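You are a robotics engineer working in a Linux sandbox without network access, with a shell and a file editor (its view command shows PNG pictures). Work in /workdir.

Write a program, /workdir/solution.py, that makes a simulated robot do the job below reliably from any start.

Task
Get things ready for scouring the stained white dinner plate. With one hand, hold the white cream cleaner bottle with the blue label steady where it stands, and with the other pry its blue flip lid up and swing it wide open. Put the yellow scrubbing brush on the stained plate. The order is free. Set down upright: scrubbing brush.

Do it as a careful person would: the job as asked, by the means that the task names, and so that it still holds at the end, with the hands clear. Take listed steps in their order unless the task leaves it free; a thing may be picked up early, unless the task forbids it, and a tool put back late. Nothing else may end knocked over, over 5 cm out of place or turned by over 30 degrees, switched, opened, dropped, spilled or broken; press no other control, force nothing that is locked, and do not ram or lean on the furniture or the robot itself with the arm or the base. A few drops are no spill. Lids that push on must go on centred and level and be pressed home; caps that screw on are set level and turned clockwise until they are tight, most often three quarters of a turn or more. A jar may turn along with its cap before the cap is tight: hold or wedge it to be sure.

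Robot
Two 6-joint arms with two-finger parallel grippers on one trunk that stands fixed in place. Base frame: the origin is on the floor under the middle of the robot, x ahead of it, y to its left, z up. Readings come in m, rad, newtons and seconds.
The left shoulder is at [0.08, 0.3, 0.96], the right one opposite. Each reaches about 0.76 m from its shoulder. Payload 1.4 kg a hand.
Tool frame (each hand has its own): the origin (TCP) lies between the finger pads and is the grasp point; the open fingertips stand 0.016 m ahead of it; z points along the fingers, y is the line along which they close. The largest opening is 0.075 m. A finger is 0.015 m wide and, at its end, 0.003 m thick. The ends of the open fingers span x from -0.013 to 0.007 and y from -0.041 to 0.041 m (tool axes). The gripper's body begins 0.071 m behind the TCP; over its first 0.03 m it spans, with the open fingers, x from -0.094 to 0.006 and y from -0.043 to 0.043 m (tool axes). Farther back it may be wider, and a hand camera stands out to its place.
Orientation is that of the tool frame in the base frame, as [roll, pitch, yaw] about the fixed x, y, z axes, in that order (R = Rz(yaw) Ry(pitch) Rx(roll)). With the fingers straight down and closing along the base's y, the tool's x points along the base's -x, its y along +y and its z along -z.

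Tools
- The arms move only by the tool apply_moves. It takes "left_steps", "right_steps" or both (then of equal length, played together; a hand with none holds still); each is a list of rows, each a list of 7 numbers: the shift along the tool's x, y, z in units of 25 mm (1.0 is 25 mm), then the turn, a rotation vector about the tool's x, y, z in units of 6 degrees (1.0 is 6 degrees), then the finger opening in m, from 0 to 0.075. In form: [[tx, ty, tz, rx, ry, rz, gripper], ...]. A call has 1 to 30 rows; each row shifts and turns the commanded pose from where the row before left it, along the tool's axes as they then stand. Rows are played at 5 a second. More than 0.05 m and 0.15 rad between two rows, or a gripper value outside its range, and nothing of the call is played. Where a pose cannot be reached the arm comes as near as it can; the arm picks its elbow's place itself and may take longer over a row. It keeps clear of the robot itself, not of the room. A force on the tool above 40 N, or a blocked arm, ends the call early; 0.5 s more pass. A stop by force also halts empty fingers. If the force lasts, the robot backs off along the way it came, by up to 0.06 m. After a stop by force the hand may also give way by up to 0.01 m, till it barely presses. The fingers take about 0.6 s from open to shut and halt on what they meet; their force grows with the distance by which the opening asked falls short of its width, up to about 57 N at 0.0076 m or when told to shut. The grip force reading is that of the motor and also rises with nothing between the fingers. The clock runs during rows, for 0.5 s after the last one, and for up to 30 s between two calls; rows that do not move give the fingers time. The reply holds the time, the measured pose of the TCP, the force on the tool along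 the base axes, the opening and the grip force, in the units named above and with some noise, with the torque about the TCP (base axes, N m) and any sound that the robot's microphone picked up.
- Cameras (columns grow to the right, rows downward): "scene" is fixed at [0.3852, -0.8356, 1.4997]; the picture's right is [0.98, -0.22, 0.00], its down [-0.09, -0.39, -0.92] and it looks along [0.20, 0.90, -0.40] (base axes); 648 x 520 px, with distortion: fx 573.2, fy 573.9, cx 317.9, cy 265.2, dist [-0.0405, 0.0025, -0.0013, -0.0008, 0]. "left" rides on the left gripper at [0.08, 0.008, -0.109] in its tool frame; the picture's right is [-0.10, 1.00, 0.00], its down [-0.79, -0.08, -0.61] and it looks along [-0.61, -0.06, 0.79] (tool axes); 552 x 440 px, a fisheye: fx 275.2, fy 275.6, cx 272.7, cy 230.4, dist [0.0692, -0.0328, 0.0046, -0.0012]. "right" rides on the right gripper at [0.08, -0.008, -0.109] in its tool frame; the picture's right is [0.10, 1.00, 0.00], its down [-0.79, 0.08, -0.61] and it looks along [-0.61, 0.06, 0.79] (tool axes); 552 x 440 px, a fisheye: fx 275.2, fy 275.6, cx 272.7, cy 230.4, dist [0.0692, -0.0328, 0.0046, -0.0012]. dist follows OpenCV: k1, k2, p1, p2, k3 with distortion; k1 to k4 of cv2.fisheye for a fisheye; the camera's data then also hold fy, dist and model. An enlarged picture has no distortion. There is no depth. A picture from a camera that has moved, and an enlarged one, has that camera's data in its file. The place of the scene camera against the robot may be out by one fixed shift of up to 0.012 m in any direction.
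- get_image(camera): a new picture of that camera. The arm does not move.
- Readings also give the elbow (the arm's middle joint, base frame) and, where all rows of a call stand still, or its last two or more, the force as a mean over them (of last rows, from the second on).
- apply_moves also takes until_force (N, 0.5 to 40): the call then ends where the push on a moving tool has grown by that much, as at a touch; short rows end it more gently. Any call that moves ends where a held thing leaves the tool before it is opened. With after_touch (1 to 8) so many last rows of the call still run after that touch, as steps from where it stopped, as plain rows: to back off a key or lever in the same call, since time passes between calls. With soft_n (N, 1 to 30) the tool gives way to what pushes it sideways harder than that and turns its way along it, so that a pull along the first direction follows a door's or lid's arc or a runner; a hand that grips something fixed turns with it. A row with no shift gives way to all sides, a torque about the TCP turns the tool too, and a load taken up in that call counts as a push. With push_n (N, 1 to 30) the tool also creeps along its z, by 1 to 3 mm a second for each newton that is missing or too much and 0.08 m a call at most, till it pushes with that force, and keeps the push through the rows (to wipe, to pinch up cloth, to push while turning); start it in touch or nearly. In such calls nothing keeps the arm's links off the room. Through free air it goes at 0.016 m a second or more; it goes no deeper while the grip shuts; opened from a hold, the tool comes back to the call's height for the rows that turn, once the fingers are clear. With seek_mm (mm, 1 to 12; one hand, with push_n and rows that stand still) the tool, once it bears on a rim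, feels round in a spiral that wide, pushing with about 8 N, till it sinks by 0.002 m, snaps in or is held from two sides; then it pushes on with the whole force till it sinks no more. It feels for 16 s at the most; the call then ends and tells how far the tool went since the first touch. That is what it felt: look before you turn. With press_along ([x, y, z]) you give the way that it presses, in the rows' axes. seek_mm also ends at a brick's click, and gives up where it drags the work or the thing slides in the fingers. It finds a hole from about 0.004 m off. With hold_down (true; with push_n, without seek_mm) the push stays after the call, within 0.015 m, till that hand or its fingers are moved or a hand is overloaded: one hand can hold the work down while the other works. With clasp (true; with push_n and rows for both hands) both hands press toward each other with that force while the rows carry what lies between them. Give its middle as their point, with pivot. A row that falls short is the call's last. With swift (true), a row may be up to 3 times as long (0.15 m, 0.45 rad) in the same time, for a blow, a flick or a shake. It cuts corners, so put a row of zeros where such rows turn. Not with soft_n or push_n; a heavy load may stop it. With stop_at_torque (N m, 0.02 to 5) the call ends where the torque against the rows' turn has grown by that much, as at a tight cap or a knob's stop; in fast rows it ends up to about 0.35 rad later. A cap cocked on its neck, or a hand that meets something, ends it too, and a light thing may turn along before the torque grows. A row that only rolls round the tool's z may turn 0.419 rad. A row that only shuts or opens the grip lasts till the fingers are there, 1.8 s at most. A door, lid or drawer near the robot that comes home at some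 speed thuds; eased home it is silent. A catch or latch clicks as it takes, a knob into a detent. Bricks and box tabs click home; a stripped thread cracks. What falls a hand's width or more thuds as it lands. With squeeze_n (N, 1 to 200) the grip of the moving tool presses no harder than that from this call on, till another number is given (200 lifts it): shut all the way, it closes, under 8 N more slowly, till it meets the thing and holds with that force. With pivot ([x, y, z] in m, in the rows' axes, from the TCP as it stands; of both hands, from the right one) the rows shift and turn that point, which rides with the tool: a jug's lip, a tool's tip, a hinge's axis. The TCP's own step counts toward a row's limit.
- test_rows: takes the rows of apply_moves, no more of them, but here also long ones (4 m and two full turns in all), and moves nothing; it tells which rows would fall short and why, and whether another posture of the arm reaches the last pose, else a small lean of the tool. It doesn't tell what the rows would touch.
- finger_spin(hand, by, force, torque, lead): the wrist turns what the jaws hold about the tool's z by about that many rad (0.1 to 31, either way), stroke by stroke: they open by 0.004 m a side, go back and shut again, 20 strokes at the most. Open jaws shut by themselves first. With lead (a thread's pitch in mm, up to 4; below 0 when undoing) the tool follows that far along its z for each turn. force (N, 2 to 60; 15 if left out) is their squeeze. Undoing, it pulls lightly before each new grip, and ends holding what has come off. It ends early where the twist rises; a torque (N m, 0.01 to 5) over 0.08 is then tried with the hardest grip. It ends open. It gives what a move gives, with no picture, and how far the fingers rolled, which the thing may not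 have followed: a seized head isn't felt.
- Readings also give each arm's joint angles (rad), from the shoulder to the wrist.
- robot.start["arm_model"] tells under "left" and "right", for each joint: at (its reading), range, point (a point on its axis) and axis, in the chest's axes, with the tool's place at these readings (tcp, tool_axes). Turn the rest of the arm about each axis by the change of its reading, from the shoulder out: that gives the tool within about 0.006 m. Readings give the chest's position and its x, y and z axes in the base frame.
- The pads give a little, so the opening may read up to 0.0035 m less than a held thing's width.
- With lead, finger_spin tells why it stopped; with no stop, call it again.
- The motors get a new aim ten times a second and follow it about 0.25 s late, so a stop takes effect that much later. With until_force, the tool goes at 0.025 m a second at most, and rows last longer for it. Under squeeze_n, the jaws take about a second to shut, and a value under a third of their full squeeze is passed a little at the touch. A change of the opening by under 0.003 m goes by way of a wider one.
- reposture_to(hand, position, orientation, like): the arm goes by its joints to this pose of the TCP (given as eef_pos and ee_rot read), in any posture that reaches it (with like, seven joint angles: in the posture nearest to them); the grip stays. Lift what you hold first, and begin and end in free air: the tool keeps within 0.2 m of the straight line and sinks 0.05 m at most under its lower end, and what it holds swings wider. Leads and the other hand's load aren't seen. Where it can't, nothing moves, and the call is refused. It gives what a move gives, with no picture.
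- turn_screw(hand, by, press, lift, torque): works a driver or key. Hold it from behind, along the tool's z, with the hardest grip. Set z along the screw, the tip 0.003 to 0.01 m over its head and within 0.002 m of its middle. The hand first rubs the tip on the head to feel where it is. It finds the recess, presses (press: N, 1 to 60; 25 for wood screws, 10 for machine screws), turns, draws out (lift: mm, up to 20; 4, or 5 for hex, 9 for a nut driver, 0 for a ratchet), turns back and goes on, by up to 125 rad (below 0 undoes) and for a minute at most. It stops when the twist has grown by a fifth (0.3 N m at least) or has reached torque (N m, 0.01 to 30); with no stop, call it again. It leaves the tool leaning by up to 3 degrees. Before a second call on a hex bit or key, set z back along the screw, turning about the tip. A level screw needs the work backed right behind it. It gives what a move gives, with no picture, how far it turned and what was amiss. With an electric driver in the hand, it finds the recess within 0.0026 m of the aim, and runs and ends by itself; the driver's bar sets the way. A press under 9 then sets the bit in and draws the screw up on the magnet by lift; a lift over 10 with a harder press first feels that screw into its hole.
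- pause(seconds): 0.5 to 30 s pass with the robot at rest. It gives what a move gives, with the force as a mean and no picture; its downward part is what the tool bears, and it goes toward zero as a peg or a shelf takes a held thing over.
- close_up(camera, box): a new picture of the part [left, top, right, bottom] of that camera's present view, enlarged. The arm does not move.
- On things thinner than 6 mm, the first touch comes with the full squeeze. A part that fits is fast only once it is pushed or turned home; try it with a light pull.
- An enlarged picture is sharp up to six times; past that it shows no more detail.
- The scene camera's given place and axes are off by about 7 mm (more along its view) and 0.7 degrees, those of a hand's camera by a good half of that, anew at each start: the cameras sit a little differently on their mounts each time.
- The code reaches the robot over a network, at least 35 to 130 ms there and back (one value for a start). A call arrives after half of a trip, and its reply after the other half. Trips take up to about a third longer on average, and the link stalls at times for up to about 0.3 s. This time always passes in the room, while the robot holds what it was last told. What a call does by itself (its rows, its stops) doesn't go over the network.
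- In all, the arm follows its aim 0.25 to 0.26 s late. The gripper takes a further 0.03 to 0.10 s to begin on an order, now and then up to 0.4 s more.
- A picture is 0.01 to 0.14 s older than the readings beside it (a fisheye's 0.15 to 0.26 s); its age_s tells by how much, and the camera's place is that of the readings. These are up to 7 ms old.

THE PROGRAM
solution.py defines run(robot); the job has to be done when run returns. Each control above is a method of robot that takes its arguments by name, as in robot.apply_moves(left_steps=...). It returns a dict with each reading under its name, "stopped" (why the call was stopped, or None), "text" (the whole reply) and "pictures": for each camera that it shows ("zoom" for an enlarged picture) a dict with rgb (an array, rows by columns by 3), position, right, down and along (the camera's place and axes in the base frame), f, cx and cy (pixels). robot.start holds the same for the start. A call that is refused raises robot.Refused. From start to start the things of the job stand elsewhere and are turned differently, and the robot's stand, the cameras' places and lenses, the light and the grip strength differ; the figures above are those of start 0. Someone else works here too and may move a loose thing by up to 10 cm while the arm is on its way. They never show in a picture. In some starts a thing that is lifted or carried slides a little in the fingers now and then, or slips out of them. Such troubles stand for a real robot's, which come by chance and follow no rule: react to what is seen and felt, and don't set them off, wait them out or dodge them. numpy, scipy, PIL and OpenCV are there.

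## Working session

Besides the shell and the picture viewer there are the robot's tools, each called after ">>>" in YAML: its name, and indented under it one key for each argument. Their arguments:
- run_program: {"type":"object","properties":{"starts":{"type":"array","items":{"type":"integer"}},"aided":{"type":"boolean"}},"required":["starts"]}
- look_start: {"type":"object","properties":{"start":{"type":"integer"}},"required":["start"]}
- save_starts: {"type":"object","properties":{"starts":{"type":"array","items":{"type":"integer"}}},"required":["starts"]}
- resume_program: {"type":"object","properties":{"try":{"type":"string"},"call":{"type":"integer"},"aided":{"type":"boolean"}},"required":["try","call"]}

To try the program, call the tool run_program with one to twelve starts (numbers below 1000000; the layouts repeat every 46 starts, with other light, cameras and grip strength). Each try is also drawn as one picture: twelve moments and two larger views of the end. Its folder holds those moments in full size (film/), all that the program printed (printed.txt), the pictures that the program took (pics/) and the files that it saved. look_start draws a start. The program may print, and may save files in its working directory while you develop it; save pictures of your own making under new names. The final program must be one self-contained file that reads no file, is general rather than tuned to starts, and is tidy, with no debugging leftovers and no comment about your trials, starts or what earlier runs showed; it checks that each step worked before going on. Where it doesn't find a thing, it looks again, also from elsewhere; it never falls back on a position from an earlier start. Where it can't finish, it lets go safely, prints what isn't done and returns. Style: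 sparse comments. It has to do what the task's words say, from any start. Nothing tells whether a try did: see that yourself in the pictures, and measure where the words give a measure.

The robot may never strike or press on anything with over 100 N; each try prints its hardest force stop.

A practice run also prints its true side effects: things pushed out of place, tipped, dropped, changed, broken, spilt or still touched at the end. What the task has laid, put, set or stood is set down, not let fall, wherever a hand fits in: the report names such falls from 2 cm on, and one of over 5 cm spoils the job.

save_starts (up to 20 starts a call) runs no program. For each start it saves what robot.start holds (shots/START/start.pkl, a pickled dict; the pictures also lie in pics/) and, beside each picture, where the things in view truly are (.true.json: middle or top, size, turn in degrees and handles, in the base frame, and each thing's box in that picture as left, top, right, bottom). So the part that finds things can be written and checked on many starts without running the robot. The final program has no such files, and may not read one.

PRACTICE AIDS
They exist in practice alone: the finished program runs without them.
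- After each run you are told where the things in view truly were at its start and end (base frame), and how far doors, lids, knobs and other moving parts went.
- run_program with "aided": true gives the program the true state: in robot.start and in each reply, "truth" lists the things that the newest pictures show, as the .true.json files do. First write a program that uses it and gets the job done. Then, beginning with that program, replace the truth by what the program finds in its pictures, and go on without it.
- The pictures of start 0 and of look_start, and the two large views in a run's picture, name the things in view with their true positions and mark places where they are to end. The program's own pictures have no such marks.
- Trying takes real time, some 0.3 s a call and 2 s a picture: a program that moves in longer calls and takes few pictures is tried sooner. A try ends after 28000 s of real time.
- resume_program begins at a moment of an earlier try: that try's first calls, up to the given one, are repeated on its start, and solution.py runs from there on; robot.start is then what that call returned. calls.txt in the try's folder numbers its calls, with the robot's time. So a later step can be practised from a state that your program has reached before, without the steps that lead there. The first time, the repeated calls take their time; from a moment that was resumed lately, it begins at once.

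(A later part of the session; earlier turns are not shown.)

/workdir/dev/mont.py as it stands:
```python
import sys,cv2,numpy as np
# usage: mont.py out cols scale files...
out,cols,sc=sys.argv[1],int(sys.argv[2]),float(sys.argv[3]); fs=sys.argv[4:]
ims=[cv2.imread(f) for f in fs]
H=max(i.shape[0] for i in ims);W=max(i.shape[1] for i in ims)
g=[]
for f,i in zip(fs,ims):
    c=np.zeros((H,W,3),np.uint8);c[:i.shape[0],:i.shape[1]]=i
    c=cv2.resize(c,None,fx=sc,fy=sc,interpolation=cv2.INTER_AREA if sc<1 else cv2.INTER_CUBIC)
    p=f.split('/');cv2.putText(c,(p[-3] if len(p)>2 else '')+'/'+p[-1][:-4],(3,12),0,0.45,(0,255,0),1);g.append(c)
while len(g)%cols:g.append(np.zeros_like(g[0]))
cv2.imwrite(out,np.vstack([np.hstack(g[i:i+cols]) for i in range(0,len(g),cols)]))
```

>>> run_program:
  starts: [800,802,804,806,807,809,811,815,817,823,827]
  aided: false

```text
start 800: the program ran to its end; ended at 265 s after 182 calls; force stops 0; side effects: none; picture: runs/064_start800/film.png
truly, at the start (base frame, m): cream cleaner middle [0.393, 0.281, 1.003], turned 98.0 degrees; cream cleaner flip lid middle [0.393, 0.281, 1.11], turned to -0.0 degrees (shut 0.0, open 150.0); scrubbing brush middle [0.433, 0.156, 0.942], turned -180.0 degrees; dinner plate middle [0.751, -0.033, 0.912], turned 179.0 degrees; dishwasher start button middle [0.395, -0.06, 0.771], slid to -0.0 (shut 0.0, open 0.002); middle cupboard drawer middle [0.606, -0.386, 0.771], slid to 0.0 (shut 0.0, open 0.473); dishwasher power button middle [0.395, 0.28, 0.771], slid to -0.0 (shut 0.0, open 0.002); dishwasher program dial middle [0.386, 0.22, 0.777], turned to 0.0 degrees (shut 0.0, open 240.0); teaspoon middle [0.65, -0.55, 0.907], turned -90.0 degrees
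truly, at the end (base frame, m): cream cleaner middle [0.392, 0.282, 1.003], turned 99.0 degrees; cream cleaner flip lid middle [0.354, 0.276, 1.116], turned to 143.5 degrees (shut 0.0, open 150.0); scrubbing brush middle [0.757, -0.032, 0.948], turned -161.0 degrees; dinner plate middle [0.753, -0.033, 0.912], turned 179.0 degrees; dishwasher program dial middle [0.386, 0.22, 0.777], turned to 0.0 degrees (shut 0.0, open 240.0)
truly, parts that move: cream cleaner flip lid turns from 0 (shut) to 150 (open) degrees: -0 at the start, -0 to 143.5 on the way, 143.5 at the end; dishwasher start button slides from 0 (shut) to 2 (open) mm: -0 at the start, -0 to -0 on the way, -0 at the end; middle cupboard drawer slides from 0 (shut) to 473 (open) mm: 0 at the start, 0 to 0 on the way, 0 at the end; dishwasher power button slides from 0 (shut) to 2 (open) mm: -0 at the start, -0 to -0 on the way, -0 at the end; dishwasher program dial turns from 0 (shut) to 240 (open) degrees: 0 at the start, 0 to 0 on the way, 0 at the end

start 802: the program ran to its end; ended at 470 s after 312 calls; force stops 0; side effects: none; picture: runs/064_start802/film.png
truly, at the start (base frame, m): cream cleaner middle [0.605, 0.04, 1.003], turned 110.0 degrees; cream cleaner flip lid middle [0.605, 0.04, 1.11], turned to -0.0 degrees (shut 0.0, open 150.0); scrubbing brush middle [0.467, -0.019, 0.942], turned 101.0 degrees; dinner plate middle [0.82, -0.187, 0.912], turned -90.0 degrees; dishwasher power button middle [0.445, 0.28, 0.771], slid to -0.0 (shut 0.0, open 0.002); dishwasher program dial middle [0.436, 0.22, 0.777], turned to 0.0 degrees (shut 0.0, open 240.0); dishwasher start button middle [0.445, -0.06, 0.771], slid to -0.0 (shut 0.0, open 0.002); middle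 cupboard drawer middle [0.656, -0.386, 0.771], slid to 0.0 (shut 0.0, open 0.473)
truly, at the end (base frame, m): cream cleaner middle [0.605, 0.038, 1.003], turned 109.0 degrees; cream cleaner flip lid middle [0.569, 0.026, 1.116], turned to 142.6 degrees (shut 0.0, open 150.0); scrubbing brush middle [0.816, -0.187, 0.948], turned 8.0 degrees; dinner plate middle [0.815, -0.188, 0.912], turned -90.0 degrees; dishwasher program dial middle [0.436, 0.22, 0.777], turned to 0.0 degrees (shut 0.0, open 240.0)
truly, parts that move: cream cleaner flip lid turns from 0 (shut) to 150 (open) degrees: -0 at the start, -0 to 142.6 on the way, 142.6 at the end; dishwasher power button slides from 0 (shut) to 2 (open) mm: -0 at the start, -0 to -0 on the way, -0 at the end; dishwasher program dial turns from 0 (shut) to 240 (open) degrees: 0 at the start, 0 to 0 on the way, 0 at the end; dishwasher start button slides from 0 (shut) to 2 (open) mm: -0 at the start, -0 to -0 on the way, -0 at the end; middle cupboard drawer slides from 0 (shut) to 473 (open) mm: 0 at the start, 0 to 0 on the way, 0 at the end

start 804: the program ran to its end; ended at 273 s after 173 calls; force stops 0; side effects: none; picture: runs/064_start804/film.png
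truly, at the start (base frame, m): cream cleaner middle [0.492, 0.198, 1.003], turned 49.0 degrees; cream cleaner flip lid middle [0.492, 0.198, 1.11], turned to -0.0 degrees (shut 0.0, open 150.0); scrubbing brush middle [0.506, -0.078, 0.942], turned -122.0 degrees; dinner plate middle [0.82, -0.185, 0.912], turned -90.0 degrees; dishwasher start button middle [0.445, -0.26, 0.771], slid to -0.0 (shut 0.0, open 0.002); dishwasher power button middle [0.445, 0.08, 0.771], slid to -0.0 (shut 0.0, open 0.002); dishwasher program dial middle [0.436, 0.02, 0.777], turned to 0.0 degrees (shut 0.0, open 240.0)
truly, at the end (base frame, m): cream cleaner middle [0.492, 0.197, 1.003], turned 48.0 degrees; cream cleaner flip lid middle [0.463, 0.223, 1.114], turned to 150.0 degrees (shut 0.0, open 150.0); scrubbing brush middle [0.817, -0.196, 0.948], turned 172.0 degrees; dinner plate middle [0.82, -0.185, 0.912], turned -90.0 degrees; dishwasher start button middle [0.445, -0.26, 0.771], slid to -0.0 (shut 0.0, open 0.002)
truly, parts that move: cream cleaner flip lid turns from 0 (shut) to 150 (open) degrees: -0 at the start, -0 to 150 on the way, 150 at the end; dishwasher start button slides from 0 (shut) to 2 (open) mm: -0 at the start, -0 to -0 on the way, -0 at the end; dishwasher power button slides from 0 (shut) to 2 (open) mm: -0 at the start, -0 to -0 on the way, -0 at the end; dishwasher program dial turns from 0 (shut) to 240 (open) degrees: 0 at the start, 0 to 0 on the way, 0 at the end; pull nozzle slides from 0 (shut) to 4 (open) mm: -0 at the start, -0 to -0 on the way, -0 at the end

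start 806: the program ran to its end; ended at 228 s after 154 calls; force stops 0; side effects: none; picture: runs/064_start806/film.png
truly, at the start (base frame, m): cream cleaner middle [0.516, 0.172, 1.003], turned 76.0 degrees; cream cleaner flip lid middle [0.516, 0.172, 1.11], turned to -0.0 degrees (shut 0.0, open 150.0); scrubbing brush middle [0.579, -0.039, 0.942], turned 41.0 degrees; dinner plate middle [0.82, -0.16, 0.912], turned -90.0 degrees; dishwasher start button middle [0.445, -0.26, 0.771], slid to -0.0 (shut 0.0, open 0.002); dishwasher power button middle [0.445, 0.08, 0.771], slid to -0.0 (shut 0.0, open 0.002); dishwasher program dial middle [0.436, 0.02, 0.777], turned to 0.0 degrees (shut 0.0, open 240.0)
truly, at the end (base frame, m): cream cleaner middle [0.514, 0.175, 1.003], turned 75.0 degrees; cream cleaner flip lid middle [0.476, 0.185, 1.114], turned to 150.0 degrees (shut 0.0, open 150.0); scrubbing brush middle [0.817, -0.16, 0.948], turned 26.0 degrees; dinner plate middle [0.82, -0.16, 0.912], turned -90.0 degrees; dishwasher start button middle [0.445, -0.26, 0.771], slid to -0.0 (shut 0.0, open 0.002)
truly, parts that move: cream cleaner flip lid turns from 0 (shut) to 150 (open) degrees: -0 at the start, -0 to 150 on the way, 150 at the end; dishwasher start button slides from 0 (shut) to 2 (open) mm: -0 at the start, -0 to -0 on the way, -0 at the end; dishwasher power button slides from 0 (shut) to 2 (open) mm: -0 at the start, -0 to -0 on the way, -0 at the end; dishwasher program dial turns from 0 (shut) to 240 (open) degrees: 0 at the start, 0 to 0 on the way, 0 at the end; pull nozzle slides from 0 (shut) to 4 (open) mm: -0 at the start, -0 to -0 on the way, -0 at the end

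start 807: the program ran to its end; ended at 432 s after 295 calls; force stops 0; side effects: none; picture: runs/064_start807/film.png
truly, at the start (base frame, m): cream cleaner middle [0.621, 0.212, 1.003], turned 84.0 degrees; cream cleaner flip lid middle [0.621, 0.212, 1.11], turned to -0.0 degrees (shut 0.0, open 150.0); scrubbing brush middle [0.623, -0.103, 0.942], turned 89.0 degrees; dinner plate middle [0.82, -0.159, 0.912], turned -90.0 degrees; dishwasher start button middle [0.445, -0.26, 0.771], slid to -0.0 (shut 0.0, open 0.002); dishwasher power button middle [0.445, 0.08, 0.771], slid to -0.0 (shut 0.0, open 0.002); dishwasher program dial middle [0.436, 0.02, 0.777], turned to 0.0 degrees (shut 0.0, open 240.0)
truly, at the end (base frame, m): cream cleaner middle [0.62, 0.215, 1.003], turned 72.0 degrees; cream cleaner flip lid middle [0.583, 0.227, 1.114], turned to 150.0 degrees (shut 0.0, open 150.0); scrubbing brush middle [0.824, -0.167, 0.948], turned 28.0 degrees; dinner plate middle [0.819, -0.159, 0.912], turned -90.0 degrees; dishwasher start button middle [0.445, -0.26, 0.771], slid to -0.0 (shut 0.0, open 0.002)
truly, parts that move: cream cleaner flip lid turns from 0 (shut) to 150 (open) degrees: -0 at the start, -0 to 150 on the way, 150 at the end; dishwasher start button slides from 0 (shut) to 2 (open) mm: -0 at the start, -0 to -0 on the way, -0 at the end; dishwasher power button slides from 0 (shut) to 2 (open) mm: -0 at the start, -0 to -0 on the way, -0 at the end; dishwasher program dial turns from 0 (shut) to 240 (open) degrees: 0 at the start, 0 to 0 on the way, 0 at the end; middle cupboard drawer slides from 0 (shut) to 473 (open) mm: 0 at the start, 0 to 0 on the way, 0 at the end; pull nozzle slides from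 0 (shut) to 4 (open) mm: -0 at the start, -0 to -0 on the way, -0 at the end

start 809: the program ran to its end; ended at 484 s after 312 calls; force stops 0; side effects: none; picture: runs/064_start809/film.png
truly, at the start (base frame, m): cream cleaner middle [0.632, 0.268, 1.003], turned -62.0 degrees; cream cleaner flip lid middle [0.632, 0.268, 1.11], turned to -0.0 degrees (shut 0.0, open 150.0); scrubbing brush middle [0.573, -0.041, 0.942], turned -93.0 degrees; dinner plate middle [0.803, -0.082, 0.912], turned 86.0 degrees; dishwasher power button middle [0.445, 0.23, 0.771], slid to -0.0 (shut 0.0, open 0.002); dishwasher program dial middle [0.436, 0.17, 0.777], turned to 0.0 degrees (shut 0.0, open 240.0); dishwasher start button middle [0.445, -0.11, 0.771], slid to -0.0 (shut 0.0, open 0.002); middle cupboard drawer middle [0.656, -0.436, 0.771], slid to 0.0 (shut 0.0, open 0.473)
truly, at the end (base frame, m): cream cleaner middle [0.629, 0.263, 1.003], turned -62.0 degrees; cream cleaner flip lid middle [0.664, 0.281, 1.115], turned to 146.0 degrees (shut 0.0, open 150.0); scrubbing brush middle [0.788, -0.091, 0.955], turned -149.0 degrees; dinner plate middle [0.803, -0.082, 0.912], turned 86.0 degrees; dishwasher program dial middle [0.436, 0.17, 0.777], turned to 0.0 degrees (shut 0.0, open 240.0)
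truly, parts that move: cream cleaner flip lid turns from 0 (shut) to 150 (open) degrees: -0 at the start, -0 to 146 on the way, 146 at the end; dishwasher power button slides from 0 (shut) to 2 (open) mm: -0 at the start, -0 to -0 on the way, -0 at the end; dishwasher program dial turns from 0 (shut) to 240 (open) degrees: 0 at the start, 0 to 0 on the way, 0 at the end; dishwasher start button slides from 0 (shut) to 2 (open) mm: -0 at the start, -0 to -0 on the way, -0 at the end; middle cupboard drawer slides from 0 (shut) to 473 (open) mm: 0 at the start, 0 to 0 on the way, 0 at the end; pull nozzle slides from 0 (shut) to 4 (open) mm: -0 at the start, -0 to -0 on the way, -0 at the end; plug ring turns from 0 (shut) to 100 (open) degrees: -0 at the start, -0 to -0 on the way, -0 at the end
the plate's middle is out of reach

start 811: the program ran to its end; ended at 429 s after 296 calls; force stops 0; side effects: none; picture: runs/064_start811/film.png
truly, at the start (base frame, m): cream cleaner middle [0.519, 0.079, 1.003], turned -21.0 degrees; cream cleaner flip lid middle [0.519, 0.079, 1.11], turned to -0.0 degrees (shut 0.0, open 150.0); scrubbing brush middle [0.384, -0.188, 0.942], turned 170.0 degrees; dinner plate middle [0.659, -0.288, 0.912], turned -98.0 degrees; dishwasher power button middle [0.345, 0.18, 0.771], slid to -0.0 (shut 0.0, open 0.002); dishwasher program dial middle [0.336, 0.12, 0.777], turned to 0.0 degrees (shut 0.0, open 240.0); middle cupboard drawer middle [0.556, -0.486, 0.771], slid to 0.0 (shut 0.0, open 0.473); dishwasher start button middle [0.345, -0.16, 0.771], slid to -0.0 (shut 0.0, open 0.002); teaspoon middle [0.6, -0.65, 0.907], turned -90.0 degrees
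truly, at the end (base frame, m): cream cleaner middle [0.523, 0.08, 1.003], turned -20.0 degrees; cream cleaner flip lid middle [0.537, 0.117, 1.114], turned to 149.8 degrees (shut 0.0, open 150.0); scrubbing brush middle [0.661, -0.292, 0.948], turned -178.0 degrees; dinner plate middle [0.659, -0.288, 0.912], turned -98.0 degrees; dishwasher power button middle [0.345, 0.18, 0.771], slid to -0.0 (shut 0.0, open 0.002); dishwasher program dial middle [0.336, 0.12, 0.777], turned to 0.0 degrees (shut 0.0, open 240.0); dishwasher start button middle [0.345, -0.16, 0.771], slid to -0.0 (shut 0.0, open 0.002)
truly, parts that move: cream cleaner flip lid turns from 0 (shut) to 150 (open) degrees: -0 at the start, -0 to 149.8 on the way, 149.8 at the end; dishwasher power button slides from 0 (shut) to 2 (open) mm: -0 at the start, -0 to -0 on the way, -0 at the end; dishwasher program dial turns from 0 (shut) to 240 (open) degrees: 0 at the start, 0 to 0 on the way, 0 at the end; middle cupboard drawer slides from 0 (shut) to 473 (open) mm: 0 at the start, 0 to 0 on the way, 0 at the end; dishwasher start button slides from 0 (shut) to 2 (open) mm: -0 at the start, -0 to -0 on the way, -0 at the end
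the right hand was stopped: stopped in row 1 (right hand): the held thing left the tool; the commanded pose is now the measured one

start 815: the program ran to its end; ended at 394 s after 272 calls; force stops 0; side effects: none; picture: runs/064_start815/film.png
truly, at the start (base frame, m): cream cleaner middle [0.526, 0.284, 1.003], turned -25.0 degrees; cream cleaner flip lid middle [0.526, 0.284, 1.11], turned to -0.0 degrees (shut 0.0, open 150.0); scrubbing brush middle [0.506, -0.146, 0.942], turned 130.0 degrees; dinner plate middle [0.752, -0.087, 0.912], turned 87.0 degrees; dishwasher power button middle [0.395, 0.28, 0.771], slid to -0.0 (shut 0.0, open 0.002); dishwasher program dial middle [0.386, 0.22, 0.777], turned to 0.0 degrees (shut 0.0, open 240.0); dishwasher start button middle [0.395, -0.06, 0.771], slid to -0.0 (shut 0.0, open 0.002); middle cupboard drawer middle [0.606, -0.386, 0.771], slid to 0.0 (shut 0.0, open 0.473); teaspoon middle [0.65, -0.55, 0.907], turned -90.0 degrees
truly, at the end (base frame, m): cream cleaner middle [0.523, 0.275, 1.003], turned -25.0 degrees; cream cleaner flip lid middle [0.54, 0.311, 1.114], turned to 149.7 degrees (shut 0.0, open 150.0); scrubbing brush middle [0.744, -0.092, 0.948], turned -174.0 degrees; dinner plate middle [0.749, -0.088, 0.912], turned 87.0 degrees; dishwasher program dial middle [0.386, 0.22, 0.777], turned to 0.0 degrees (shut 0.0, open 240.0)
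truly, parts that move: cream cleaner flip lid turns from 0 (shut) to 150 (open) degrees: -0 at the start, -0 to 149.7 on the way, 149.7 at the end; dishwasher power button slides from 0 (shut) to 2 (open) mm: -0 at the start, -0 to -0 on the way, -0 at the end; dishwasher program dial turns from 0 (shut) to 240 (open) degrees: 0 at the start, 0 to 0 on the way, 0 at the end; dishwasher start button slides from 0 (shut) to 2 (open) mm: -0 at the start, -0 to -0 on the way, -0 at the end; middle cupboard drawer slides from 0 (shut) to 473 (open) mm: 0 at the start, 0 to 0 on the way, 0 at the end

start 817: the program ran to its end; ended at 676 s after 443 calls; force stops 0; side effects: none; picture: runs/064_start817/film.png
truly, at the start (base frame, m): cream cleaner middle [0.616, -0.005, 1.003], turned -10.0 degrees; cream cleaner flip lid middle [0.616, -0.005, 1.11], turned to -0.0 degrees (shut 0.0, open 150.0); scrubbing brush middle [0.49, -0.231, 0.942], turned -72.0 degrees; dinner plate middle [0.77, -0.293, 0.912], turned -90.0 degrees; dishwasher power button middle [0.395, 0.18, 0.771], slid to -0.0 (shut 0.0, open 0.002); dishwasher start button middle [0.395, -0.16, 0.771], slid to -0.0 (shut 0.0, open 0.002); dishwasher program dial middle [0.386, 0.12, 0.777], turned to 0.0 degrees (shut 0.0, open 240.0); middle cupboard drawer middle [0.606, -0.486, 0.771], slid to 0.0 (shut 0.0, open 0.473)
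truly, at the end (base frame, m): cream cleaner middle [0.62, -0.001, 1.003], turned -13.0 degrees; cream cleaner flip lid middle [0.629, 0.037, 1.114], turned to 148.6 degrees (shut 0.0, open 150.0); scrubbing brush middle [0.772, -0.29, 0.948], turned -10.0 degrees; dinner plate middle [0.769, -0.293, 0.912], turned -90.0 degrees; dishwasher start button middle [0.395, -0.16, 0.771], slid to -0.0 (shut 0.0, open 0.002); dishwasher program dial middle [0.386, 0.12, 0.777], turned to 0.0 degrees (shut 0.0, open 240.0)
truly, parts that move: cream cleaner flip lid turns from 0 (shut) to 150 (open) degrees: -0 at the start, -0 to 148.6 on the way, 148.6 at the end; dishwasher power button slides from 0 (shut) to 2 (open) mm: -0 at the start, -0 to -0 on the way, -0 at the end; dishwasher start button slides from 0 (shut) to 2 (open) mm: -0 at the start, -0 to -0 on the way, -0 at the end; dishwasher program dial turns from 0 (shut) to 240 (open) degrees: 0 at the start, 0 to 0 on the way, 0 at the end; middle cupboard drawer slides from 0 (shut) to 473 (open) mm: 0 at the start, 0 to 0 on the way, 0 at the end
the left hand was stopped: stopped in row 1 (left hand): the held thing left the tool; the commanded pose is now the measured one

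start 823: the program ran to its end; ended at 429 s after 288 calls; force stops 0; side effects: none; picture: runs/064_start823/film.png
truly, at the start (base frame, m): cream cleaner middle [0.603, 0.122, 1.003], turned 45.0 degrees; cream cleaner flip lid middle [0.603, 0.122, 1.11], turned to -0.0 degrees (shut 0.0, open 150.0); scrubbing brush middle [0.612, -0.19, 0.942], turned 96.0 degrees; dinner plate middle [0.81, -0.154, 0.912], turned 90.0 degrees; dishwasher start button middle [0.445, -0.26, 0.771], slid to -0.0 (shut 0.0, open 0.002); dishwasher power button middle [0.445, 0.08, 0.771], slid to -0.0 (shut 0.0, open 0.002); dishwasher program dial middle [0.436, 0.02, 0.777], turned to 0.0 degrees (shut 0.0, open 240.0)
truly, at the end (base frame, m): cream cleaner middle [0.603, 0.123, 1.003], turned 45.0 degrees; cream cleaner flip lid middle [0.575, 0.151, 1.114], turned to 150.0 degrees (shut 0.0, open 150.0); scrubbing brush middle [0.811, -0.155, 0.948], turned 12.0 degrees; dinner plate middle [0.808, -0.155, 0.912], turned 90.0 degrees; dishwasher start button middle [0.445, -0.26, 0.771], slid to -0.0 (shut 0.0, open 0.002)
truly, parts that move: cream cleaner flip lid turns from 0 (shut) to 150 (open) degrees: -0 at the start, -0 to 150 on the way, 150 at the end; dishwasher start button slides from 0 (shut) to 2 (open) mm: -0 at the start, -0 to -0 on the way, -0 at the end; dishwasher power button slides from 0 (shut) to 2 (open) mm: -0 at the start, -0 to -0 on the way, -0 at the end; dishwasher program dial turns from 0 (shut) to 240 (open) degrees: 0 at the start, 0 to 0 on the way, 0 at the end; pull nozzle slides from 0 (shut) to 4 (open) mm: -0 at the start, -0 to -0 on the way, -0 at the end

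start 827: the program ran to its end; ended at 416 s after 280 calls; force stops 0; side effects: none; picture: runs/064_start827/film.png
truly, at the start (base frame, m): cream cleaner middle [0.553, 0.063, 1.003], turned 147.0 degrees; cream cleaner flip lid middle [0.553, 0.063, 1.11], turned to -0.0 degrees (shut 0.0, open 150.0); scrubbing brush middle [0.563, -0.246, 0.942], turned 151.0 degrees; dinner plate middle [0.811, -0.17, 0.912], turned -90.0 degrees; dishwasher power button middle [0.495, 0.23, 0.771], slid to -0.0 (shut 0.0, open 0.002); dishwasher program dial middle [0.486, 0.17, 0.777], turned to 0.0 degrees (shut 0.0, open 240.0); dishwasher start button middle [0.495, -0.11, 0.771], slid to -0.0 (shut 0.0, open 0.002); middle cupboard drawer middle [0.706, -0.436, 0.771], slid to 0.0 (shut 0.0, open 0.473)
truly, at the end (base frame, m): cream cleaner middle [0.557, 0.065, 1.003], turned 147.0 degrees; cream cleaner flip lid middle [0.536, 0.033, 1.115], turned to 144.5 degrees (shut 0.0, open 150.0); scrubbing brush middle [0.813, -0.168, 0.948], turned -172.0 degrees; dinner plate middle [0.811, -0.17, 0.912], turned -90.0 degrees
truly, parts that move: cream cleaner flip lid turns from 0 (shut) to 150 (open) degrees: -0 at the start, -0 to 144.5 on the way, 144.5 at the end; dishwasher power button slides from 0 (shut) to 2 (open) mm: -0 at the start, -0 to -0 on the way, -0 at the end; dishwasher program dial turns from 0 (shut) to 240 (open) degrees: 0 at the start, 0 to 0 on the way, 0 at the end; dishwasher start button slides from 0 (shut) to 2 (open) mm: -0 at the start, -0 to -0 on the way, -0 at the end; middle cupboard drawer slides from 0 (shut) to 473 (open) mm: 0 at the start, 0 to 0 on the way, 0 at the end
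```

```bash
cd /workdir && python dev/mont.py dev/m63.png 4 0.6 $(for d in runs/063_*; do ls $d/film/11_*.png; done) && python dev/mont.py dev/m64.png 4 0.6 $(for d in runs/064_*; do ls $d/film/11_*.png; done); for d in runs/064_*; do echo "== $d"; cat $d/printed.txt; done; ls runs/064_start809 runs/064_start809/film
```

```text
== runs/064_start800
== runs/064_start802
== runs/064_start804
== runs/064_start806
== runs/064_start807
== runs/064_start809
the plate's middle is out of reach
== runs/064_start811
the right hand was stopped: stopped in row 1 (right hand): the held thing left the tool; the commanded pose is now the measured one
== runs/064_start815
== runs/064_start817
the left hand was stopped: stopped in row 1 (left hand): the held thing left the tool; the commanded pose is now the measured one
== runs/064_start823
== runs/064_start827
runs/064_start809:
calls.txt
film
film.png
pics
printed.txt
solution.py

runs/064_start809/film:
00_0s.png
01_24s.png
02_77s.png
03_106s.png
04_143s.png
05_172s.png
06_231s.png
07_327s.png
08_384s.png
09_426s.png
10_481s.png
11_484s.png
```

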